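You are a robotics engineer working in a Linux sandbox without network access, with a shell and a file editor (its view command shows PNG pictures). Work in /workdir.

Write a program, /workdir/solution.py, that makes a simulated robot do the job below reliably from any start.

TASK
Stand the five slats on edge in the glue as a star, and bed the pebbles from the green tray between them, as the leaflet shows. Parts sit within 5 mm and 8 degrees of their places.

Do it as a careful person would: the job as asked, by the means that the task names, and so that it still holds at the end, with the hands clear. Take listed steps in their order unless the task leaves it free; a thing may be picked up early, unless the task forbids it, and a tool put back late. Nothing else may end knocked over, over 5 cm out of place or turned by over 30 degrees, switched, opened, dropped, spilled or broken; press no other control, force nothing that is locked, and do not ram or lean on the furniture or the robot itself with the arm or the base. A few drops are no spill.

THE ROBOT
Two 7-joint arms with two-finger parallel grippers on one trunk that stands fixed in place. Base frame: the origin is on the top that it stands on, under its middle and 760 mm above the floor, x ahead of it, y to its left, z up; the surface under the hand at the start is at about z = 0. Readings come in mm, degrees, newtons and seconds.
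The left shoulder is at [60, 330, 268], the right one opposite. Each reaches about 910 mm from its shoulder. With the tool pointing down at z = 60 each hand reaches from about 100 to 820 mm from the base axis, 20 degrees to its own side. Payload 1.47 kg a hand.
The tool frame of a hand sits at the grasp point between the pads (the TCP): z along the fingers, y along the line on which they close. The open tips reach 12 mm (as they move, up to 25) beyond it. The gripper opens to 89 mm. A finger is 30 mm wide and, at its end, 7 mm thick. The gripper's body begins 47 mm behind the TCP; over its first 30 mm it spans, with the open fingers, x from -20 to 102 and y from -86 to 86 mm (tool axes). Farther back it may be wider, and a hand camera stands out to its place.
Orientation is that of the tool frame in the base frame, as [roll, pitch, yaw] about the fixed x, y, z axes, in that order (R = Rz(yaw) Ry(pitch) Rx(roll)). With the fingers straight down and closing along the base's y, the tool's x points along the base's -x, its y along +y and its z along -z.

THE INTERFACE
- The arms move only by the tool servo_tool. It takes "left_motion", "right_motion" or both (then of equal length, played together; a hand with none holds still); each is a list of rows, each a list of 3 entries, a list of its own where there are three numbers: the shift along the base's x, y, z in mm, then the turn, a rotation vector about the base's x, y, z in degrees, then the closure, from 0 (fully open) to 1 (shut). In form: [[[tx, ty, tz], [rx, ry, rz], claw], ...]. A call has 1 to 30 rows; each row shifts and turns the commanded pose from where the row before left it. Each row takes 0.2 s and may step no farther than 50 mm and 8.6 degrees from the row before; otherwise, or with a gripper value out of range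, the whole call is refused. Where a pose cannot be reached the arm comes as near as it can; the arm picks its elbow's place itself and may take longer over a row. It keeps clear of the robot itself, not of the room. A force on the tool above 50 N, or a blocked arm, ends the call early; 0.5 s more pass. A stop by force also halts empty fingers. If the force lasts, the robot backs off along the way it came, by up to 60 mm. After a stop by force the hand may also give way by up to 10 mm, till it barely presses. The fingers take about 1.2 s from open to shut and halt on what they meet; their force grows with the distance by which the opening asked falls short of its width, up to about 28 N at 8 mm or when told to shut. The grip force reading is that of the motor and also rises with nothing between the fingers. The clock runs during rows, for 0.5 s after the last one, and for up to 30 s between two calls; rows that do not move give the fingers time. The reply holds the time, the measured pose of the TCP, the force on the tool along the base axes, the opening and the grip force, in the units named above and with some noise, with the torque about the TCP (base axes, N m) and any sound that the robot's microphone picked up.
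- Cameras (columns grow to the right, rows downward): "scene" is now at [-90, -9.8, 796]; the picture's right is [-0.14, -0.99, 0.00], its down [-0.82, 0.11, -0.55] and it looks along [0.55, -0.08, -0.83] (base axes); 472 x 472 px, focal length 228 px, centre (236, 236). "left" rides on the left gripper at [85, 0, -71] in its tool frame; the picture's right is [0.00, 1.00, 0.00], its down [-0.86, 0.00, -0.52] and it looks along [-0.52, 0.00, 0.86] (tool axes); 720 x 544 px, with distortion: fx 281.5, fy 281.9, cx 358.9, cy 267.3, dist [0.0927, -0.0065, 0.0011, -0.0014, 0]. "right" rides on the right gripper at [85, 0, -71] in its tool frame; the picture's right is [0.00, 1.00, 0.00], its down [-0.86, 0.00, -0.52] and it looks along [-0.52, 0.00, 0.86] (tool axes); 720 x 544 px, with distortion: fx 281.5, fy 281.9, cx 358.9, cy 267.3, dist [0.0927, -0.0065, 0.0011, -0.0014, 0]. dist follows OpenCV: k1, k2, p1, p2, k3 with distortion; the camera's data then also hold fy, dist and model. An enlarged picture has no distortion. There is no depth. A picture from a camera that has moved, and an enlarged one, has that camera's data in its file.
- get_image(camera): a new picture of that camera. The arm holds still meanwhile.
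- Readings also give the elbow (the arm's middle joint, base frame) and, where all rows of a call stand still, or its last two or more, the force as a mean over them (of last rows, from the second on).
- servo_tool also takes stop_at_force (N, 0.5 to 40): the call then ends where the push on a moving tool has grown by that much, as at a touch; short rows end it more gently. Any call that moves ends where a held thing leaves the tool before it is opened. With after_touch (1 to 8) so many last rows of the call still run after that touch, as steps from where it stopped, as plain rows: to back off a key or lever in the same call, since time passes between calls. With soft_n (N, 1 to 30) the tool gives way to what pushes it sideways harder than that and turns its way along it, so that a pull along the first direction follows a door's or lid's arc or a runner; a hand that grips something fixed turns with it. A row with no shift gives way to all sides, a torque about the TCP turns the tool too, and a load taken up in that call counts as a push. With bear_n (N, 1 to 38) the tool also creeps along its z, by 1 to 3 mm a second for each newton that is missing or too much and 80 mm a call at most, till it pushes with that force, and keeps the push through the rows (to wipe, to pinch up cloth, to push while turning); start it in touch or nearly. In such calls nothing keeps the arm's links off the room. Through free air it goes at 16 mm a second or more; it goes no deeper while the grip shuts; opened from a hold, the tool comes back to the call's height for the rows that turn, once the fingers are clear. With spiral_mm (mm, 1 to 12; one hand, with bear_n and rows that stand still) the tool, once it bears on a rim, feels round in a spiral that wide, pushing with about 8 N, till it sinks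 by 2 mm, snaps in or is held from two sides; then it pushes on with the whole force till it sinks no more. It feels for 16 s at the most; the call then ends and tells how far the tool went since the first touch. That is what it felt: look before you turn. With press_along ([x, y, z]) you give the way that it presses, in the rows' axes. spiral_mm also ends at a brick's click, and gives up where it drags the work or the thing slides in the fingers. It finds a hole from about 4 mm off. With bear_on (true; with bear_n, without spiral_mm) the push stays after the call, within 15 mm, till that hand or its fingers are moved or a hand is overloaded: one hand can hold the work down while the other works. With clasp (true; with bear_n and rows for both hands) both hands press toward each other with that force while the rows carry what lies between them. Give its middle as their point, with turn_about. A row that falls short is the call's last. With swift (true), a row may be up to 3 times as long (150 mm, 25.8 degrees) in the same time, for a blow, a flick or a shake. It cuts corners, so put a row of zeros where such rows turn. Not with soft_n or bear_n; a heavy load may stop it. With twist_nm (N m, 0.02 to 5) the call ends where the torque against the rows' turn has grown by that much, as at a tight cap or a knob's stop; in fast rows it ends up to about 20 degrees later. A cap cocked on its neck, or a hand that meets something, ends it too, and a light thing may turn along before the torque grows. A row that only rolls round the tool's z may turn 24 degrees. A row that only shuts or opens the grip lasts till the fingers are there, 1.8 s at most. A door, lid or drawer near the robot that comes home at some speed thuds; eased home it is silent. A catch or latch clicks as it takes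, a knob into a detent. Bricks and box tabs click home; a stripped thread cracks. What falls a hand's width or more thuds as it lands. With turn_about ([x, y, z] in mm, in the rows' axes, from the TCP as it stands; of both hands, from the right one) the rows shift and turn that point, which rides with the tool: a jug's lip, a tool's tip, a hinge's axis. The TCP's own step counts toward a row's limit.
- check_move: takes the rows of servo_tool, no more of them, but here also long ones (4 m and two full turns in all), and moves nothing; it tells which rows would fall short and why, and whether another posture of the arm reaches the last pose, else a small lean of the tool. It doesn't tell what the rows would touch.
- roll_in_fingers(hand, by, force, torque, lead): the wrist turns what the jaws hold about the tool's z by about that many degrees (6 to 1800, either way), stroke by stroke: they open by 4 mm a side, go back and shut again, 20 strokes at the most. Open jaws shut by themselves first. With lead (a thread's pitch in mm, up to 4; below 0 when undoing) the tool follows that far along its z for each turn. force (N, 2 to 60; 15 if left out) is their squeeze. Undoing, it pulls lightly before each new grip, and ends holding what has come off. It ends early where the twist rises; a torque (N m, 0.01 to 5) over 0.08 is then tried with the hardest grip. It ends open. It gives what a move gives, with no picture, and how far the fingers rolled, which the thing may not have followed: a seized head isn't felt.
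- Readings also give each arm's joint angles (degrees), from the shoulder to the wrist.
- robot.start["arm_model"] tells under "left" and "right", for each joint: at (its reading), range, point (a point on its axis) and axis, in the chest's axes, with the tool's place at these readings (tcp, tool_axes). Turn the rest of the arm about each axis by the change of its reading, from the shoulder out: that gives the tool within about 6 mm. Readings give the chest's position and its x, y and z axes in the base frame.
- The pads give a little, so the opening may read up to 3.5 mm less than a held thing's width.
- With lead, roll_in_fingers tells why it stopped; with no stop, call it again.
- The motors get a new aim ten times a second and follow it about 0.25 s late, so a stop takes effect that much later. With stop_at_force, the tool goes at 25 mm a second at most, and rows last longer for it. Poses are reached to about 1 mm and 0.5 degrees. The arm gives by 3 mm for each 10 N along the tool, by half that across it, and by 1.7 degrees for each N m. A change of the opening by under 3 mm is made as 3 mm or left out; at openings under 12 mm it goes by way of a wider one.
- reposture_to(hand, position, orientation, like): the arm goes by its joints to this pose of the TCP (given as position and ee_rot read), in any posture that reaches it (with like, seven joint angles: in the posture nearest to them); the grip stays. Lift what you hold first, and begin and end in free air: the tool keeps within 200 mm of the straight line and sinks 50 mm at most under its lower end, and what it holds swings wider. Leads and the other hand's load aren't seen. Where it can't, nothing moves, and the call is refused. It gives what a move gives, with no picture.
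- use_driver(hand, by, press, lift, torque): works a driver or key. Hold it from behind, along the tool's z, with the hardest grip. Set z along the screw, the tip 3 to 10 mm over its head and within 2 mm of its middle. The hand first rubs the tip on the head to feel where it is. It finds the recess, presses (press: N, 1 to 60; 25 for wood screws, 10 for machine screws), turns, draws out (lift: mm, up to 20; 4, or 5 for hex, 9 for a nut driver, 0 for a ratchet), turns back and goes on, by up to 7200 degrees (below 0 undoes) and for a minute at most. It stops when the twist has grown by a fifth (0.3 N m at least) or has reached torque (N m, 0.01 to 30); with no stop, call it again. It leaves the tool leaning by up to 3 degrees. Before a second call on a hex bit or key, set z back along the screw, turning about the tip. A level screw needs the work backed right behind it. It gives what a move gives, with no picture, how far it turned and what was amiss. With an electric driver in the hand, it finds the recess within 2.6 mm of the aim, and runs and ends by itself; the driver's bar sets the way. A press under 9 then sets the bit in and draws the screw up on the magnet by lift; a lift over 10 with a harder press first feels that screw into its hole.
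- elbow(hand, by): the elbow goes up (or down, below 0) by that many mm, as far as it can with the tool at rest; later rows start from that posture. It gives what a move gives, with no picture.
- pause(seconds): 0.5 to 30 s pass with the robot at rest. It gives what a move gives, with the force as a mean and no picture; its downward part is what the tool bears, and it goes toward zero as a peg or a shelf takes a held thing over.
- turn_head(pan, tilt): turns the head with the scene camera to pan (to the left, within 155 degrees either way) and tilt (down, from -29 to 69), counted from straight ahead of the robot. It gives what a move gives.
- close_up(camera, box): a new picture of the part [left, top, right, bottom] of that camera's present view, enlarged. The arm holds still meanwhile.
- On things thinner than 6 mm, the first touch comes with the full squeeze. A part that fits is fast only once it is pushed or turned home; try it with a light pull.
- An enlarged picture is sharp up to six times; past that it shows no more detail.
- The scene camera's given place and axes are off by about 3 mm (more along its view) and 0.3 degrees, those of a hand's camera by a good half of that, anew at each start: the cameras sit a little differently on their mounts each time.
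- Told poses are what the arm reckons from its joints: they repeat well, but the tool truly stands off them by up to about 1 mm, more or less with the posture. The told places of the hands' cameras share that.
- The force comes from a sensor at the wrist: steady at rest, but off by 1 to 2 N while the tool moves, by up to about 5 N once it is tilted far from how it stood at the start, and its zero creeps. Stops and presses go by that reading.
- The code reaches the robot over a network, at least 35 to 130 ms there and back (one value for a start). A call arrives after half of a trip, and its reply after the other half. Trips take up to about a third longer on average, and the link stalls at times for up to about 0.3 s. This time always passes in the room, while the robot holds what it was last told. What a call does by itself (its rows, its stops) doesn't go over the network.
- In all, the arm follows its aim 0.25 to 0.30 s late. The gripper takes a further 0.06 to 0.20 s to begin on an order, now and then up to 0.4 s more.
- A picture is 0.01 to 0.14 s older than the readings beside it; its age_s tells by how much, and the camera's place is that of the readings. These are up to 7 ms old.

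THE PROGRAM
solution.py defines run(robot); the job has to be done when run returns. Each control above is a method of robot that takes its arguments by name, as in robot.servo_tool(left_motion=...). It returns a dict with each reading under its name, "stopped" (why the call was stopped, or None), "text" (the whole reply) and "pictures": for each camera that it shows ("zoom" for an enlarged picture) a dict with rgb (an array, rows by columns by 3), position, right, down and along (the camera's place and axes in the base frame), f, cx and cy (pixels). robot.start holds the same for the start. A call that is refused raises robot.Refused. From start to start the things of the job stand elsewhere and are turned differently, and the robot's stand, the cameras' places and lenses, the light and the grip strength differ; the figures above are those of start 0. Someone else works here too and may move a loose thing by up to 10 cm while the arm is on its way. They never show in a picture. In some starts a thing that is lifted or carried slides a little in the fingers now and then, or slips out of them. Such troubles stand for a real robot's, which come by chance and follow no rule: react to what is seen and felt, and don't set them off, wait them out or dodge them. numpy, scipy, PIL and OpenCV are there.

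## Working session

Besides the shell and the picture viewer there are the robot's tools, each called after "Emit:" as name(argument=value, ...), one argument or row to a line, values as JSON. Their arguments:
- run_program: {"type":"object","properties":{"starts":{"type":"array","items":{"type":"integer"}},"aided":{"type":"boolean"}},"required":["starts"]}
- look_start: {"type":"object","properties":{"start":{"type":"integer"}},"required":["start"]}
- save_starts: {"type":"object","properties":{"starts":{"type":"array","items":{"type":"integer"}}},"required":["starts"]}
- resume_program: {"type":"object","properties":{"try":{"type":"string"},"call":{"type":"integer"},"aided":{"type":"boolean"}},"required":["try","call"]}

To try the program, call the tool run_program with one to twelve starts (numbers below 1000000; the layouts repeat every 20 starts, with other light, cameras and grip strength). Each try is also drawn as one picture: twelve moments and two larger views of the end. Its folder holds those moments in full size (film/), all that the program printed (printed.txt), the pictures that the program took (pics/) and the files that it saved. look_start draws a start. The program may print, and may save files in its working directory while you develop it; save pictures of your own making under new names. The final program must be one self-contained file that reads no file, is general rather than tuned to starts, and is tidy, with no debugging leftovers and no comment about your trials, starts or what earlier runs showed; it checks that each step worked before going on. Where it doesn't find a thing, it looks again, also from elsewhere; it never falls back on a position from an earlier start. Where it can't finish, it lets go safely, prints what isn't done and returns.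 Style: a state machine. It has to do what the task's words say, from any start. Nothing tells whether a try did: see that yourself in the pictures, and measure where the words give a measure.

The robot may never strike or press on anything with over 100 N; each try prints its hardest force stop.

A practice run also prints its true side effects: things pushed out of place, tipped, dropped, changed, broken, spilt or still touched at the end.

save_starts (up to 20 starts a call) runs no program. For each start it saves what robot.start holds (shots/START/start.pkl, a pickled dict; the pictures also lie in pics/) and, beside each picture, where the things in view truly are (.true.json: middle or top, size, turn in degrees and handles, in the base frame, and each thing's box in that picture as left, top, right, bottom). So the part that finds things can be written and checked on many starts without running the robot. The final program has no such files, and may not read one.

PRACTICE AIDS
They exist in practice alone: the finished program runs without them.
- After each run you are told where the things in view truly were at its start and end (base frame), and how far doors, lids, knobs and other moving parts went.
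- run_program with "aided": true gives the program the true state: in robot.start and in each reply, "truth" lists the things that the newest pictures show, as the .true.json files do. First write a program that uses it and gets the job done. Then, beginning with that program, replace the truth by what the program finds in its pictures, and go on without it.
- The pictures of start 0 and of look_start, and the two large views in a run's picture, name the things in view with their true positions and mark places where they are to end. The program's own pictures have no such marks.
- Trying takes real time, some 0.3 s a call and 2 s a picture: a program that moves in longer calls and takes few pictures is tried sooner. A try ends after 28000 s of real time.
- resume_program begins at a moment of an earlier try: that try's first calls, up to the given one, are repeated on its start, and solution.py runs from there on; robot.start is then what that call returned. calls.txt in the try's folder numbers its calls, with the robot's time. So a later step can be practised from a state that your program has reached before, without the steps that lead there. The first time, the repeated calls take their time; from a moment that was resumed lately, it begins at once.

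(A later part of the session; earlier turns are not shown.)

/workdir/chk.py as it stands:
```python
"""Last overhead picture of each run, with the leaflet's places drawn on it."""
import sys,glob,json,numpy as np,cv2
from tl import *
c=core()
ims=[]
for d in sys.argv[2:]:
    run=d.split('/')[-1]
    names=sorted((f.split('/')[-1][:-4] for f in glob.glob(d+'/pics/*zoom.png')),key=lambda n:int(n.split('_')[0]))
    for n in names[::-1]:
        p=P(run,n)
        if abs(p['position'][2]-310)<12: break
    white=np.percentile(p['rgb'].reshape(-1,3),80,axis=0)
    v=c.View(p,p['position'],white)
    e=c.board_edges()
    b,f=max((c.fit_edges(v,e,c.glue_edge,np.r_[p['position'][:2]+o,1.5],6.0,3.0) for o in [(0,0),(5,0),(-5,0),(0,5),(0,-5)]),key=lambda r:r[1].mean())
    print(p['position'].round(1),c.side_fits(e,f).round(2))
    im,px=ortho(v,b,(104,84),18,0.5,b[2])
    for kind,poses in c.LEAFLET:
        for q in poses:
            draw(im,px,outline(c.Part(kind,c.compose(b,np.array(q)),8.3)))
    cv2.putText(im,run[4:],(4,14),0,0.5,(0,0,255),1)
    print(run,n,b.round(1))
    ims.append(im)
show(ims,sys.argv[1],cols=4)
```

View /workdir/tmp/a.png

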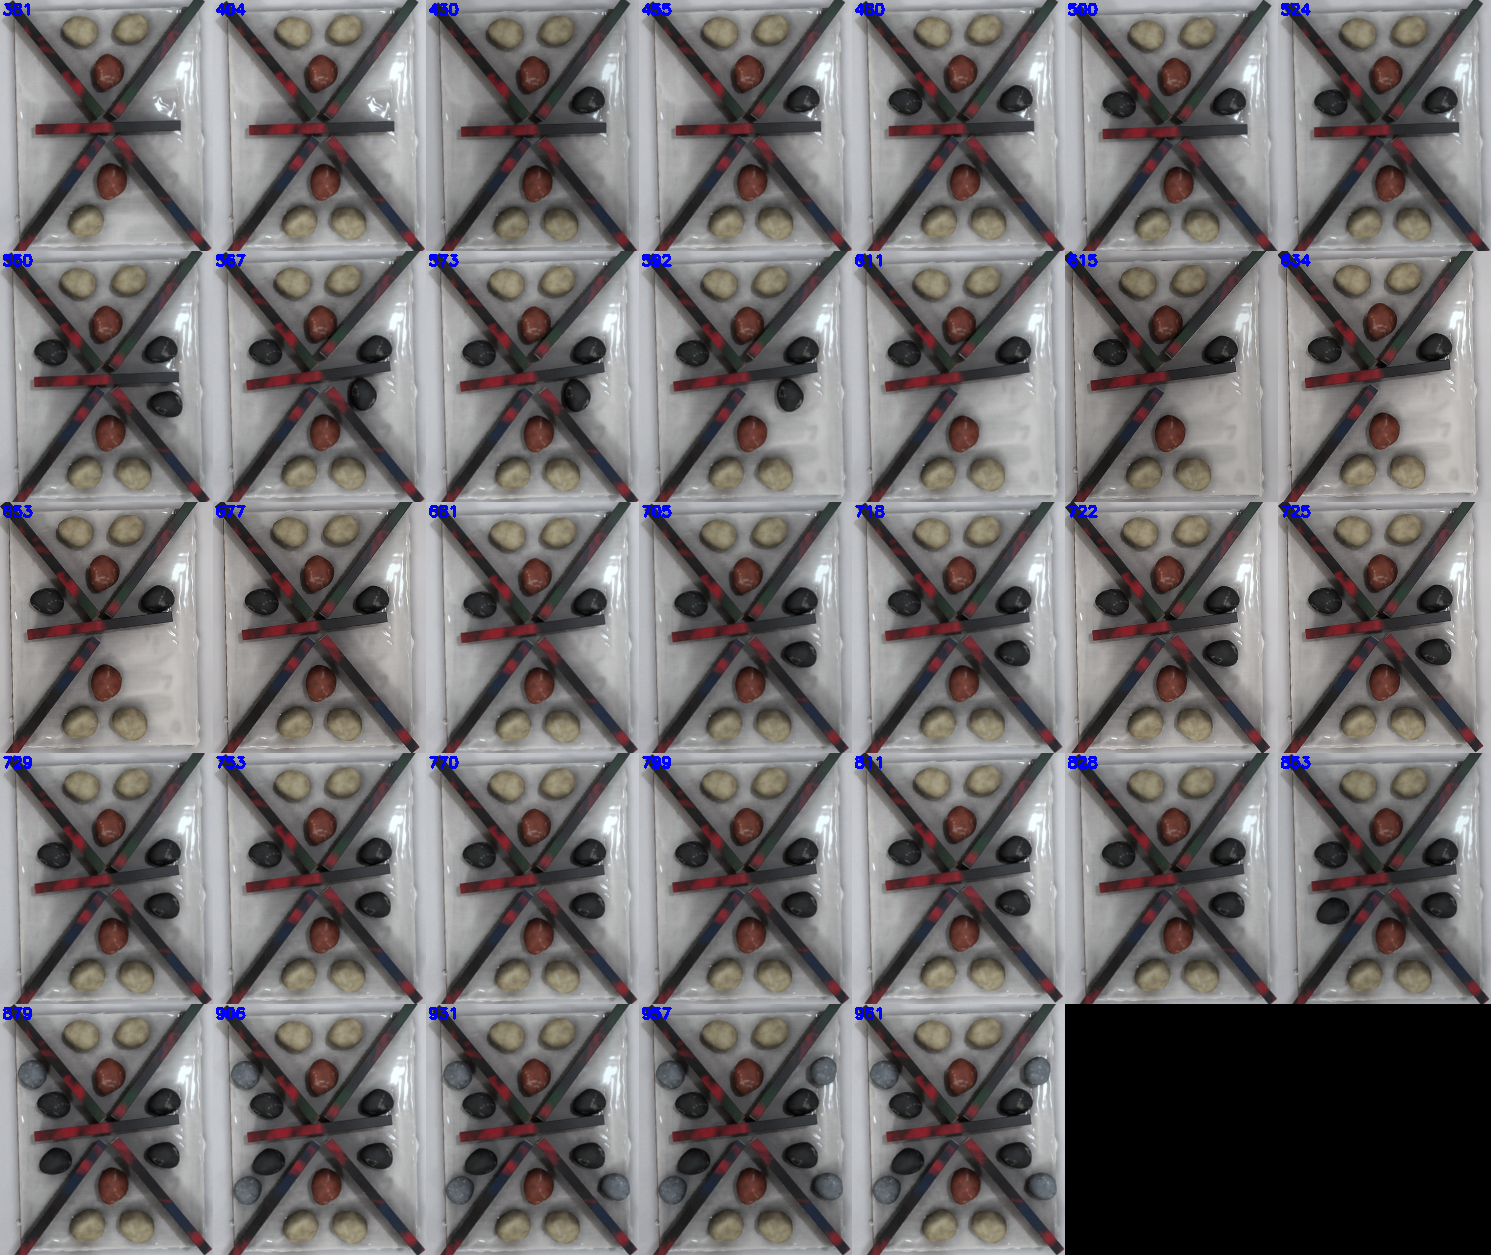

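Emit:
run_program(
  starts=[412,413,414,415,416,417,418,419,420,426],
)

```text
start 412: the program ran to its end; ended at 1341 s after 704 calls; force stops 0; side effects: none; picture: runs/051_start412/film.png
truly, at the start (base frame, mm): painted slat middle [378.0, 272.0, 19.0], turned -104.0 degrees; painted slat middle [369.0, 233.0, 19.0], turned -104.0 degrees; painted slat middle [359.0, 194.0, 19.0], turned -104.0 degrees; painted slat middle [350.0, 155.0, 19.0], turned -104.0 degrees; painted slat middle [341.0, 116.0, 19.0], turned -104.0 degrees; oval pebble middle [504.0, -254.0, 13.0], turned -5.0 degrees; oval pebble middle [450.0, -403.0, 13.0], turned 4.0 degrees; oval pebble middle [509.0, -402.0, 12.0], turned -11.0 degrees; oval pebble middle [395.0, -302.0, 12.0], turned -10.0 degrees; oval pebble middle [509.0, -350.0, 12.0], turned -10.0 degrees; oval pebble middle [396.0, -201.0, 12.0], turned 4.0 degrees; oval pebble middle [507.0, -202.0, 12.0], turned -23.0 degrees; oval pebble middle [393.0, -253.0, 12.0], turned -20.0 degrees; oval pebble middle [396.0, -403.0, 12.0], turned -15.0 degrees; oval pebble middle [449.0, -303.0, 12.0], turned 12.0 degrees; oval pebble middle [448.0, -253.0, 12.0], turned 16.0 degrees
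truly, at the end (base frame, mm): painted slat middle [308.0, -86.0, 19.0], turned 129.0 degrees; painted slat middle [412.0, -82.0, 19.0], turned -127.0 degrees; painted slat middle [305.0, -9.0, 19.0], turned -126.0 degrees; painted slat middle [411.0, -6.0, 19.0], turned 130.0 degrees; painted slat middle [358.0, -46.0, 19.0], turned -178.0 degrees; oval pebble middle [315.0, -49.0, 17.0], turned 1.0 degrees; oval pebble middle [282.0, -27.0, 17.0], turned -68.0 degrees; oval pebble middle [281.0, -68.0, 17.0], turned -107.0 degrees; oval pebble middle [435.0, -22.0, 17.0], turned -108.0 degrees; oval pebble middle [338.0, -90.0, 16.0], turned -103.0 degrees; oval pebble middle [382.0, -87.0, 16.0], turned -74.0 degrees; oval pebble middle [380.0, -3.0, 16.0], turned -102.0 degrees; oval pebble middle [315.0, -108.0, 16.0], turned -143.0 degrees; oval pebble middle [403.0, 16.0, 16.0], turned -143.0 degrees; oval pebble middle [406.0, -104.0, 16.0], turned -33.0 degrees; speckled round pebble middle [313.0, -443.0, 10.0], turned -109.0 degrees
truly, parts that move: blower dial turns from 0 (shut) to 100 (open) degrees: 0 at the start, 0 to 0 on the way, 0 at the end
PICK: the tan part has shifted in the fingers
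PICK: the tan part has shifted in the fingers
The star is complete.

start 413: the program ran to its end; ended at 1654 s after 898 calls; force stops 0; side effects: none; picture: runs/051_start413/film.png
truly, at the start (base frame, mm): painted slat middle [423.0, 259.0, 19.0], turned -115.0 degrees; painted slat middle [405.0, 223.0, 19.0], turned -115.0 degrees; painted slat middle [388.0, 187.0, 19.0], turned -115.0 degrees; painted slat middle [371.0, 151.0, 19.0], turned -115.0 degrees; painted slat middle [354.0, 115.0, 19.0], turned -115.0 degrees; oval pebble middle [504.0, -254.0, 13.0], turned -5.0 degrees; oval pebble middle [450.0, -403.0, 13.0], turned 4.0 degrees; oval pebble middle [509.0, -402.0, 12.0], turned -11.0 degrees; oval pebble middle [395.0, -302.0, 12.0], turned -10.0 degrees; oval pebble middle [509.0, -350.0, 12.0], turned -10.0 degrees; oval pebble middle [396.0, -201.0, 12.0], turned 4.0 degrees; oval pebble middle [507.0, -202.0, 12.0], turned -23.0 degrees; oval pebble middle [393.0, -253.0, 12.0], turned -20.0 degrees; oval pebble middle [396.0, -403.0, 12.0], turned -15.0 degrees; oval pebble middle [442.0, -292.0, 12.0], turned -1.0 degrees; oval pebble middle [448.0, -253.0, 12.0], turned 16.0 degrees
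truly, at the end (base frame, mm): painted slat middle [306.0, -85.0, 19.0], turned 130.0 degrees; painted slat middle [410.0, -81.0, 19.0], turned -126.0 degrees; painted slat middle [305.0, -7.0, 19.0], turned -126.0 degrees; painted slat middle [407.0, -5.0, 19.0], turned 130.0 degrees; painted slat middle [358.0, -44.0, 19.0], turned -177.0 degrees; oval pebble middle [311.0, -45.0, 17.0], turned 1.0 degrees; oval pebble middle [401.0, -44.0, 17.0], turned 0.0 degrees; oval pebble middle [433.0, -63.0, 17.0], turned -67.0 degrees; oval pebble middle [280.0, -28.0, 17.0], turned -68.0 degrees; oval pebble middle [279.0, -66.0, 17.0], turned -106.0 degrees; oval pebble middle [432.0, -22.0, 17.0], turned -108.0 degrees; oval pebble middle [335.0, -1.0, 16.0], turned -74.0 degrees; oval pebble middle [378.0, -89.0, 16.0], turned -72.0 degrees; oval pebble middle [337.0, -89.0, 16.0], turned -102.0 degrees; oval pebble middle [311.0, -108.0, 16.0], turned -144.0 degrees; oval pebble middle [400.0, 17.0, 16.0], turned -143.0 degrees
truly, parts that move: blower dial turns from 0 (shut) to 100 (open) degrees: 0 at the start, 0 to 0 on the way, 0 at the end
PICK: the tan part has shifted in the fingers
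PICK: the black part does not show where it was
PICK: the tan part does not show where it was
The star is complete.

start 414: the program ran to its end; ended at 1137 s after 641 calls; force stops 0; side effects: none; picture: runs/051_start414/film.png
truly, at the start (base frame, mm): painted slat middle [355.0, 260.0, 19.0], turned -78.0 degrees; painted slat middle [363.0, 221.0, 19.0], turned -78.0 degrees; painted slat middle [372.0, 182.0, 19.0], turned -78.0 degrees; painted slat middle [380.0, 142.0, 19.0], turned -78.0 degrees; painted slat middle [388.0, 103.0, 19.0], turned -78.0 degrees; oval pebble middle [504.0, -254.0, 13.0], turned -5.0 degrees; oval pebble middle [450.0, -403.0, 13.0], turned 4.0 degrees; oval pebble middle [509.0, -402.0, 12.0], turned -11.0 degrees; oval pebble middle [395.0, -302.0, 12.0], turned -10.0 degrees; oval pebble middle [509.0, -350.0, 12.0], turned -10.0 degrees; oval pebble middle [396.0, -201.0, 12.0], turned 4.0 degrees; oval pebble middle [507.0, -202.0, 12.0], turned -23.0 degrees; oval pebble middle [393.0, -253.0, 12.0], turned -20.0 degrees; oval pebble middle [396.0, -403.0, 12.0], turned -15.0 degrees; oval pebble middle [449.0, -303.0, 12.0], turned 12.0 degrees; oval pebble middle [448.0, -253.0, 12.0], turned 16.0 degrees
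truly, at the end (base frame, mm): painted slat middle [307.0, -86.0, 19.0], turned -50.0 degrees; painted slat middle [412.0, -83.0, 19.0], turned -127.0 degrees; painted slat middle [306.0, -8.0, 19.0], turned -127.0 degrees; painted slat middle [410.0, -6.0, 19.0], turned -51.0 degrees; painted slat middle [359.0, -46.0, 19.0], turned 1.0 degrees; oval pebble middle [317.0, -48.0, 17.0], turned 1.0 degrees; oval pebble middle [285.0, -67.0, 17.0], turned -109.0 degrees; oval pebble middle [284.0, -27.0, 17.0], turned -69.0 degrees; oval pebble middle [435.0, -23.0, 17.0], turned -109.0 degrees; oval pebble middle [338.0, -1.0, 16.0], turned -75.0 degrees; oval pebble middle [381.0, -87.0, 16.0], turned -74.0 degrees; oval pebble middle [339.0, -89.0, 16.0], turned -103.0 degrees; oval pebble middle [314.0, -109.0, 16.0], turned -144.0 degrees; oval pebble middle [403.0, 18.0, 16.0], turned -143.0 degrees; oval pebble middle [407.0, -105.0, 16.0], turned -33.0 degrees; speckled round pebble middle [313.0, -443.0, 10.0], turned -109.0 degrees
truly, parts that move: blower dial turns from 0 (shut) to 100 (open) degrees: 0 at the start, 0 to 0 on the way, 0 at the end
The star is complete.

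start 415: the program ran to its end; ended at 1140 s after 627 calls; force stops 0; side effects: none; picture: runs/051_start415/film.png
truly, at the start (base frame, mm): painted slat middle [372.0, 208.0, 19.0], turned -84.0 degrees; painted slat middle [376.0, 168.0, 19.0], turned -84.0 degrees; painted slat middle [379.0, 128.0, 19.0], turned -84.0 degrees; painted slat middle [383.0, 88.0, 19.0], turned -84.0 degrees; painted slat middle [387.0, 48.0, 19.0], turned -84.0 degrees; oval pebble middle [504.0, -304.0, 13.0], turned -5.0 degrees; oval pebble middle [450.0, -453.0, 13.0], turned 4.0 degrees; oval pebble middle [509.0, -452.0, 12.0], turned -11.0 degrees; oval pebble middle [395.0, -352.0, 12.0], turned -10.0 degrees; oval pebble middle [509.0, -400.0, 12.0], turned -10.0 degrees; oval pebble middle [396.0, -251.0, 12.0], turned 4.0 degrees; oval pebble middle [507.0, -252.0, 12.0], turned -23.0 degrees; oval pebble middle [393.0, -303.0, 12.0], turned -20.0 degrees; oval pebble middle [396.0, -453.0, 12.0], turned -15.0 degrees; oval pebble middle [449.0, -353.0, 12.0], turned 12.0 degrees; oval pebble middle [448.0, -303.0, 12.0], turned 16.0 degrees
truly, at the end (base frame, mm): painted slat middle [308.0, -135.0, 19.0], turned -50.0 degrees; painted slat middle [413.0, -131.0, 19.0], turned -126.0 degrees; painted slat middle [306.0, -58.0, 19.0], turned -126.0 degrees; painted slat middle [410.0, -56.0, 19.0], turned -50.0 degrees; painted slat middle [359.0, -94.0, 19.0], turned 3.0 degrees; oval pebble middle [315.0, -98.0, 17.0], turned 1.0 degrees; oval pebble middle [284.0, -117.0, 17.0], turned -110.0 degrees; oval pebble middle [283.0, -77.0, 17.0], turned -69.0 degrees; oval pebble middle [434.0, -73.0, 17.0], turned -109.0 degrees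; oval pebble middle [338.0, -52.0, 16.0], turned -74.0 degrees; oval pebble middle [382.0, -138.0, 16.0], turned -73.0 degrees; oval pebble middle [380.0, -50.0, 16.0], turned -103.0 degrees; oval pebble middle [339.0, -139.0, 16.0], turned -103.0 degrees; oval pebble middle [314.0, -159.0, 16.0], turned -144.0 degrees; oval pebble middle [403.0, -32.0, 16.0], turned -142.0 degrees; oval pebble middle [406.0, -154.0, 16.0], turned -34.0 degrees
The star is complete.

start 416: the program ran to its end; ended at 1149 s after 632 calls; force stops 0; side effects: none; picture: runs/051_start416/film.png
truly, at the start (base frame, mm): painted slat middle [423.0, 250.0, 19.0], turned -116.0 degrees; painted slat middle [406.0, 213.0, 19.0], turned -116.0 degrees; painted slat middle [389.0, 177.0, 19.0], turned -116.0 degrees; painted slat middle [372.0, 141.0, 19.0], turned -116.0 degrees; painted slat middle [355.0, 105.0, 19.0], turned -116.0 degrees; oval pebble middle [504.0, -254.0, 13.0], turned -5.0 degrees; oval pebble middle [450.0, -403.0, 13.0], turned 4.0 degrees; oval pebble middle [509.0, -402.0, 12.0], turned -11.0 degrees; oval pebble middle [395.0, -302.0, 12.0], turned -10.0 degrees; oval pebble middle [509.0, -350.0, 12.0], turned -10.0 degrees; oval pebble middle [396.0, -201.0, 12.0], turned 4.0 degrees; oval pebble middle [507.0, -202.0, 12.0], turned -23.0 degrees; oval pebble middle [393.0, -253.0, 12.0], turned -20.0 degrees; oval pebble middle [396.0, -403.0, 12.0], turned -15.0 degrees; oval pebble middle [449.0, -303.0, 12.0], turned 12.0 degrees; oval pebble middle [448.0, -253.0, 12.0], turned 16.0 degrees
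truly, at the end (base frame, mm): painted slat middle [307.0, -86.0, 19.0], turned 130.0 degrees; painted slat middle [411.0, -82.0, 19.0], turned -126.0 degrees; painted slat middle [304.0, -9.0, 19.0], turned -126.0 degrees; painted slat middle [410.0, -6.0, 19.0], turned 130.0 degrees; painted slat middle [358.0, -44.0, 19.0], turned -179.0 degrees; oval pebble middle [403.0, -46.0, 17.0], turned 1.0 degrees; oval pebble middle [315.0, -48.0, 17.0], turned 2.0 degrees; oval pebble middle [436.0, -64.0, 17.0], turned -69.0 degrees; oval pebble middle [283.0, -27.0, 17.0], turned -69.0 degrees; oval pebble middle [281.0, -67.0, 17.0], turned -106.0 degrees; oval pebble middle [432.0, -23.0, 17.0], turned -109.0 degrees; oval pebble middle [379.0, 0.0, 16.0], turned -103.0 degrees; oval pebble middle [381.0, -87.0, 16.0], turned -74.0 degrees; oval pebble middle [336.0, -3.0, 16.0], turned -75.0 degrees; oval pebble middle [340.0, -89.0, 16.0], turned -102.0 degrees; oval pebble middle [406.0, -105.0, 16.0], turned -34.0 degrees
truly, parts that move: blower dial turns from 0 (shut) to 100 (open) degrees: 0 at the start, 0 to 0 on the way, 0 at the end
The star is complete.

start 417: the program ran to its end; ended at 1168 s after 645 calls; force stops 0; side effects: none; picture: runs/051_start417/film.png
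truly, at the start (base frame, mm): painted slat middle [330.0, 257.0, 19.0], turned -76.0 degrees; painted slat middle [340.0, 218.0, 19.0], turned -76.0 degrees; painted slat middle [349.0, 179.0, 19.0], turned -76.0 degrees; painted slat middle [358.0, 140.0, 19.0], turned -76.0 degrees; painted slat middle [368.0, 101.0, 19.0], turned -76.0 degrees; oval pebble middle [504.0, -254.0, 13.0], turned -5.0 degrees; oval pebble middle [450.0, -403.0, 13.0], turned 4.0 degrees; oval pebble middle [509.0, -402.0, 12.0], turned -11.0 degrees; oval pebble middle [395.0, -302.0, 12.0], turned -10.0 degrees; oval pebble middle [509.0, -350.0, 12.0], turned -10.0 degrees; oval pebble middle [396.0, -201.0, 12.0], turned 4.0 degrees; oval pebble middle [507.0, -202.0, 12.0], turned -23.0 degrees; oval pebble middle [393.0, -253.0, 12.0], turned -20.0 degrees; oval pebble middle [396.0, -403.0, 12.0], turned -15.0 degrees; oval pebble middle [449.0, -303.0, 12.0], turned 12.0 degrees; oval pebble middle [448.0, -253.0, 12.0], turned 16.0 degrees
truly, at the end (base frame, mm): painted slat middle [308.0, -85.0, 19.0], turned -50.0 degrees; painted slat middle [411.0, -83.0, 19.0], turned -126.0 degrees; painted slat middle [304.0, -9.0, 19.0], turned -126.0 degrees; painted slat middle [357.0, -46.0, 19.0], turned 2.0 degrees; painted slat middle [409.0, -5.0, 19.0], turned -50.0 degrees; oval pebble middle [315.0, -49.0, 17.0], turned 1.0 degrees; oval pebble middle [281.0, -66.0, 17.0], turned -105.0 degrees; oval pebble middle [283.0, -28.0, 17.0], turned -70.0 degrees; oval pebble middle [433.0, -23.0, 17.0], turned -108.0 degrees; oval pebble middle [378.0, -1.0, 16.0], turned -103.0 degrees; oval pebble middle [381.0, -87.0, 16.0], turned -75.0 degrees; oval pebble middle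 [337.0, -90.0, 16.0], turned -103.0 degrees; oval pebble middle [313.0, -110.0, 16.0], turned -144.0 degrees; oval pebble middle [401.0, 17.0, 16.0], turned -142.0 degrees; oval pebble middle [405.0, -105.0, 16.0], turned -33.0 degrees; speckled round pebble middle [313.0, -443.0, 10.0], turned -109.0 degrees
The star is complete.

start 418: the program ran to its end; ended at 1102 s after 633 calls; force stops 0; side effects: none; picture: runs/051_start418/film.png
truly, at the start (base frame, mm): painted slat middle [401.0, 263.0, 19.0], turned -100.0 degrees; painted slat middle [394.0, 223.0, 19.0], turned -100.0 degrees; painted slat middle [386.0, 184.0, 19.0], turned -100.0 degrees; painted slat middle [379.0, 145.0, 19.0], turned -100.0 degrees; painted slat middle [372.0, 105.0, 19.0], turned -100.0 degrees; oval pebble middle [504.0, -254.0, 13.0], turned -5.0 degrees; oval pebble middle [450.0, -403.0, 13.0], turned 4.0 degrees; oval pebble middle [509.0, -402.0, 12.0], turned -11.0 degrees; oval pebble middle [395.0, -302.0, 12.0], turned -10.0 degrees; oval pebble middle [509.0, -350.0, 12.0], turned -10.0 degrees; oval pebble middle [396.0, -201.0, 12.0], turned 4.0 degrees; oval pebble middle [507.0, -202.0, 12.0], turned -23.0 degrees; oval pebble middle [393.0, -253.0, 12.0], turned -20.0 degrees; oval pebble middle [396.0, -403.0, 12.0], turned -15.0 degrees; oval pebble middle [449.0, -303.0, 12.0], turned 12.0 degrees; oval pebble middle [448.0, -253.0, 12.0], turned 16.0 degrees
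truly, at the end (base frame, mm): painted slat middle [308.0, -85.0, 19.0], turned 129.0 degrees; painted slat middle [412.0, -83.0, 19.0], turned -126.0 degrees; painted slat middle [307.0, -9.0, 19.0], turned -126.0 degrees; painted slat middle [410.0, -6.0, 19.0], turned 129.0 degrees; painted slat middle [358.0, -44.0, 19.0], turned -177.0 degrees; oval pebble middle [315.0, -49.0, 17.0], turned 1.0 degrees; oval pebble middle [285.0, -66.0, 17.0], turned -108.0 degrees; oval pebble middle [283.0, -28.0, 17.0], turned -69.0 degrees; oval pebble middle [435.0, -23.0, 17.0], turned -109.0 degrees; oval pebble middle [337.0, -2.0, 16.0], turned -74.0 degrees; oval pebble middle [380.0, -91.0, 16.0], turned -75.0 degrees; oval pebble middle [381.0, -2.0, 16.0], turned -103.0 degrees; oval pebble middle [339.0, -90.0, 16.0], turned -103.0 degrees; oval pebble middle [315.0, -110.0, 16.0], turned -144.0 degrees; oval pebble middle [403.0, 17.0, 16.0], turned -143.0 degrees; oval pebble middle [405.0, -107.0, 16.0], turned -34.0 degrees
The star is complete.

start 419: the program ran to its end; ended at 1278 s after 688 calls; force stops 0; side effects: none; picture: runs/051_start419/film.png
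truly, at the start (base frame, mm): painted slat middle [341.0, 268.0, 19.0], turned -72.0 degrees; painted slat middle [354.0, 230.0, 19.0], turned -72.0 degrees; painted slat middle [366.0, 192.0, 19.0], turned -72.0 degrees; painted slat middle [379.0, 154.0, 19.0], turned -72.0 degrees; painted slat middle [391.0, 116.0, 19.0], turned -72.0 degrees; oval pebble middle [504.0, -254.0, 13.0], turned -5.0 degrees; oval pebble middle [450.0, -403.0, 13.0], turned 4.0 degrees; oval pebble middle [509.0, -402.0, 12.0], turned -11.0 degrees; oval pebble middle [395.0, -302.0, 12.0], turned -10.0 degrees; oval pebble middle [509.0, -350.0, 12.0], turned -10.0 degrees; oval pebble middle [396.0, -201.0, 12.0], turned 4.0 degrees; oval pebble middle [507.0, -202.0, 12.0], turned -23.0 degrees; oval pebble middle [393.0, -253.0, 12.0], turned -20.0 degrees; oval pebble middle [396.0, -403.0, 12.0], turned -15.0 degrees; oval pebble middle [449.0, -303.0, 12.0], turned 12.0 degrees; oval pebble middle [448.0, -253.0, 12.0], turned 16.0 degrees
truly, at the end (base frame, mm): painted slat middle [412.0, -80.0, 19.0], turned -127.0 degrees; painted slat middle [305.0, -7.0, 19.0], turned -126.0 degrees; painted slat middle [410.0, -4.0, 19.0], turned -50.0 degrees; painted slat middle [359.0, -43.0, 19.0], turned 2.0 degrees; painted slat middle [308.0, -84.0, 19.0], turned -50.0 degrees; oval pebble middle [316.0, -46.0, 17.0], turned 1.0 degrees; oval pebble middle [284.0, -25.0, 17.0], turned -70.0 degrees; oval pebble middle [285.0, -65.0, 17.0], turned -108.0 degrees; oval pebble middle [436.0, -22.0, 17.0], turned -108.0 degrees; oval pebble middle [380.0, 0.0, 16.0], turned -103.0 degrees; oval pebble middle [382.0, -87.0, 16.0], turned -75.0 degrees; oval pebble middle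 [338.0, -89.0, 16.0], turned -103.0 degrees; oval pebble middle [314.0, -108.0, 16.0], turned -144.0 degrees; oval pebble middle [403.0, 19.0, 16.0], turned -143.0 degrees; oval pebble middle [406.0, -105.0, 16.0], turned -34.0 degrees; speckled round pebble middle [313.0, -443.0, 10.0], turned -109.0 degrees
The star is complete.

start 420: the program ran to its end; ended at 1164 s after 634 calls; force stops 0; side effects: none; picture: runs/051_start420/film.png
truly, at the start (base frame, mm): painted slat middle [364.0, 277.0, 19.0], turned -97.0 degrees; painted slat middle [360.0, 237.0, 19.0], turned -97.0 degrees; painted slat middle [355.0, 197.0, 19.0], turned -97.0 degrees; painted slat middle [339.0, 176.0, 19.0], turned 82.0 degrees; painted slat middle [346.0, 118.0, 19.0], turned -97.0 degrees; oval pebble middle [504.0, -254.0, 13.0], turned -5.0 degrees; oval pebble middle [450.0, -403.0, 13.0], turned 4.0 degrees; oval pebble middle [509.0, -402.0, 12.0], turned -11.0 degrees; oval pebble middle [395.0, -302.0, 12.0], turned -10.0 degrees; oval pebble middle [509.0, -350.0, 12.0], turned -10.0 degrees; oval pebble middle [396.0, -201.0, 12.0], turned 4.0 degrees; oval pebble middle [507.0, -202.0, 12.0], turned -23.0 degrees; oval pebble middle [393.0, -253.0, 12.0], turned -20.0 degrees; oval pebble middle [396.0, -403.0, 12.0], turned -15.0 degrees; oval pebble middle [449.0, -303.0, 12.0], turned 12.0 degrees; oval pebble middle [448.0, -253.0, 12.0], turned 16.0 degrees
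truly, at the end (base frame, mm): painted slat middle [308.0, -84.0, 19.0], turned 130.0 degrees; painted slat middle [412.0, -82.0, 19.0], turned -126.0 degrees; painted slat middle [305.0, -7.0, 19.0], turned -126.0 degrees; painted slat middle [410.0, -5.0, 19.0], turned -50.0 degrees; painted slat middle [359.0, -44.0, 19.0], turned -178.0 degrees; oval pebble middle [314.0, -48.0, 17.0], turned 1.0 degrees; oval pebble middle [283.0, -66.0, 17.0], turned -110.0 degrees; oval pebble middle [282.0, -26.0, 17.0], turned -70.0 degrees; oval pebble middle [434.0, -23.0, 17.0], turned -109.0 degrees; oval pebble middle [338.0, -1.0, 16.0], turned -73.0 degrees; oval pebble middle [338.0, -89.0, 16.0], turned -102.0 degrees; oval pebble middle [380.0, -89.0, 16.0], turned -75.0 degrees; oval pebble middle [314.0, -107.0, 16.0], turned -143.0 degrees; oval pebble middle [402.0, 18.0, 16.0], turned -142.0 degrees; oval pebble middle [406.0, -105.0, 16.0], turned -33.0 degrees; speckled round pebble middle [313.0, -443.0, 10.0], turned -109.0 degrees
The star is complete.

start 426: the program ran to its end; ended at 1146 s after 619 calls; force stops 0; side effects: none; picture: runs/051_start426/film.png
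truly, at the start (base frame, mm): painted slat middle [319.0, 367.0, 19.0], turned -82.0 degrees; painted slat middle [325.0, 327.0, 19.0], turned -82.0 degrees; painted slat middle [331.0, 287.0, 19.0], turned -82.0 degrees; painted slat middle [337.0, 248.0, 19.0], turned -82.0 degrees; painted slat middle [342.0, 208.0, 19.0], turned -82.0 degrees; oval pebble middle [504.0, -154.0, 13.0], turned -5.0 degrees; oval pebble middle [450.0, -303.0, 13.0], turned 4.0 degrees; oval pebble middle [509.0, -302.0, 12.0], turned -11.0 degrees; oval pebble middle [395.0, -202.0, 12.0], turned -10.0 degrees; oval pebble middle [495.0, -253.0, 12.0], turned 163.0 degrees; oval pebble middle [396.0, -101.0, 12.0], turned 4.0 degrees; oval pebble middle [507.0, -102.0, 12.0], turned -23.0 degrees; oval pebble middle [393.0, -153.0, 12.0], turned -20.0 degrees; oval pebble middle [396.0, -303.0, 12.0], turned -15.0 degrees; oval pebble middle [449.0, -203.0, 12.0], turned 12.0 degrees; oval pebble middle [448.0, -153.0, 12.0], turned 16.0 degrees
truly, at the end (base frame, mm): painted slat middle [308.0, 15.0, 19.0], turned -50.0 degrees; painted slat middle [412.0, 18.0, 19.0], turned -127.0 degrees; painted slat middle [305.0, 92.0, 19.0], turned -126.0 degrees; painted slat middle [409.0, 96.0, 19.0], turned -50.0 degrees; painted slat middle [358.0, 57.0, 19.0], turned 2.0 degrees; oval pebble middle [402.0, 55.0, 17.0], turned 0.0 degrees; oval pebble middle [315.0, 53.0, 17.0], turned 1.0 degrees; oval pebble middle [284.0, 35.0, 17.0], turned -108.0 degrees; oval pebble middle [283.0, 74.0, 17.0], turned -69.0 degrees; oval pebble middle [436.0, 40.0, 17.0], turned -69.0 degrees; oval pebble middle [434.0, 78.0, 17.0], turned -108.0 degrees; oval pebble middle [341.0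, 11.0, 16.0], turned -104.0 degrees; oval pebble middle [381.0, 14.0, 16.0], turned -74.0 degrees; oval pebble middle [380.0, 102.0, 16.0], turned -103.0 degrees; oval pebble middle [314.0, -8.0, 16.0], turned -144.0 degrees; oval pebble middle [403.0, 119.0, 16.0], turned -142.0 degrees
truly, parts that move: blower dial turns from 0 (shut) to 100 (open) degrees: 0 at the start, 0 to 0 on the way, 0 at the end
The star is complete.
```

```bash
cd /workdir && cmp solution.py core.py && cmp solution.py tmp/core_049.py && wc -l solution.py && ls runs | tail -15 && cat chk2.py && cat tmp/truth050.txt && python chk.py tmp/x.png runs/051_start* >/dev/null; ls runs/051_start413
```

```text
1529 solution.py
050_start407
050_start408
050_start409
050_start410
050_start411
051_start412
051_start413
051_start414
051_start415
051_start416
051_start417
051_start418
051_start419
051_start420
051_start426
"""True end poses against the leaflet; the board's pose is that of the parts as a whole, and, second, fixed to its edges in the picture."""
import sys,glob,numpy as np
from scipy.optimize import least_squares
from tl import *
c=core()
L=[(k,np.array(q)) for k,ps in c.LEAFLET for q in ps]
for line in open(sys.argv[1]):
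    s,*it=line.split()
    T=[(x[0]=='s',np.array(x.lstrip('s').split(','),float)) for x in it]
    b=np.r_[np.mean([p[:2] for sl,p in T if sl],0),1.5]
    M=[min((l for l in L if (l[0]=='slat')==sl),key=lambda l:c.apart(c.compose(b,l[1]),p)) for sl,p in T]
    f=lambda b:np.concatenate([c.to_world(b,m[1][:2])-p[:2] for m,(sl,p) in zip(M,T)])
    b=least_squares(f,b).x
    d=np.linalg.norm(f(b).reshape(-1,2),axis=1)
    a=[abs(c.wrap(p[2]-b[2]-m[1][2]+(90 if sl else 0),180 if sl else 360)) for m,(sl,p) in zip(M,T)]
    # the star against the board in the last overhead picture
    run=glob.glob(f'runs/{sys.argv[2]}_start{s}')[0].split('/')[-1]
    names=sorted((x.split('/')[-1][:-4] for x in glob.glob('runs/'+run+'/pics/*zoom.png')),key=lambda n:int(n.split('_')[0]))
    for n in names[::-1]:
        p=P(run,n)
        if abs(p['position'][2]-310)<12: break
    white=np.percentile(p['rgb'].reshape(-1,3),80,axis=0); e=c.board_edges(); best=None
    for dz in np.arange(-9,9.1,1.5):
        v=c.View(p,p['position']+(0,0,dz),white)
        q,ft=c.fit_edges(v,e,c.glue_edge,np.r_[p['position'][:2],b[2]],6.0,3.0)
        if best is None or ft.mean()>best[0]: best=ft.mean(),q,v
    _,q,v=best
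    seen=[(c.fit_slat(v,c.Part(k,c.compose(q,l),8.3),4.0) if k=='slat' else c.fit_pebble(v,k,c.compose(q,l),8.3)) for k,l in L]
    pe=np.array([c.apart(x.pose,c.compose(q,l)) for x,(k,l) in zip(seen,L)])
    print(s,'truth: n',len(T),'max mm %.1f (%s) max deg %.1f (%s)'%(d.max(),M[d.argmax()][0],max(a),M[int(np.argmax(a))][0]),'board',b.round(1),'| picture, all 19 vs board edges: max mm %.1f (%s)'%(pe.max(),L[pe.argmax()][0]),'yaw',q[2].round(1))
400 s310,-81,130 s414,-79,-126 s306,-5,-126 s410,-2,-51 s361,-40,-173 403,-43,0 316,-45,3 284,-64,-109 284,-24,-69 437,-60,-70 340,-85,-104 382,-85,-74 315,-106,-144 404,18,-145 406,-102,-34
401 s307,-86,-50 s411,-82,-127 s305,-8,-126 s410,-5,-51 s358,-45,2 403,-45,1 316,-48,1 283,-26,-69 284,-66,-108 435,-23,-108 337,-88,-103 381,-87,-73 380,0,-103 314,-109,-144 403,16,-139 406,-106,-34
402 s305,-85,-51 s411,-82,-126 s409,-5,-50 s357,-45,2 s304,-8,-126 315,-47,2 283,-66,-109 282,-27,-70 433,-22,-108 337,-89,-105 381,-87,-74 314,-107,-144 402,18,-142 406,-104,-34
403 s307,-85,-50 s412,-82,-126 s304,-9,-126 s358,-43,2 s408,-5,-50 315,-50,2 284,-66,-109 282,-27,-69 433,-21,-108 341,-89,-103 383,-86,-73 380,1,-103 315,-109,-144 403,18,-142 406,-102,-33
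404 s307,-86,-50 s412,-83,-126 s305,-8,-126 s410,-5,-51 s358,-45,2 316,-47,1 403,-45,1 437,-63,-69 284,-27,-68 282,-68,-107 436,-24,-108 381,-87,-74 338,-91,-103 314,-109,-144 403,16,-139 405,-105,-34
405 s308,-86,-50 s412,-83,-126 s305,-8,-126 s410,-6,-50 s358,-45,3 316,-48,1 433,-23,-109 284,-66,-109 284,-27,-68 338,-89,-104 381,-1,-103 380,-89,-71 315,-111,-144 403,18,-142 405,-107,-34
406 s309,14,-50 s413,18,-127 s306,92,-127 s410,93,-51 s360,54,1 436,76,-109 285,73,-68 382,13,-74 379,101,-105 403,116,-142 406,-5,-34
407 s307,-135,-50 s412,-132,-126 s305,-57,-126 s410,-53,-50 s358,-95,2 316,-98,1 283,-116,-106 283,-76,-69 434,-72,-108 336,-52,-75 381,-137,-74 338,-138,-103 315,-158,-144 403,-30,-144 406,-154,-33
408 s307,-134,130 s412,-132,-126 s306,-57,-127 s409,-54,130 s358,-95,-179 316,-97,2 403,-92,2 283,-116,-108 282,-76,-69 433,-72,-108 380,-50,-106 381,-137,-70 340,-140,-103 337,-52,-71 313,-158,-144 403,-32,-143
409 s306,-134,-51 s410,-132,-127 s305,-57,-128 s409,-56,-51 s357,-94,1 313,-98,0 400,-95,0 282,-115,-109 283,-75,-69 436,-112,-69 433,-74,-109 336,-51,-75 379,-139,-75 380,-50,-104 336,-140,-104 310,-35,-34
410 s307,-85,-51 s411,-80,-126 s305,-8,-126 s409,-4,-50 s357,-44,2 316,-48,2 283,-27,-69 282,-64,-108 436,-23,-108 341,-89,-102 381,-87,-74 314,-108,-143 403,17,-142 406,-103,-33
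411 s307,-34,130 s412,-32,-127 s306,42,-126 s410,46,130 s357,5,-177 402,5,1 316,2,2 284,-17,-109 283,24,-68 433,27,-108 338,48,-73 380,50,-103 314,-57,-143 402,67,-143
calls.txt
film
film.png
pics
printed.txt
solution.py
```

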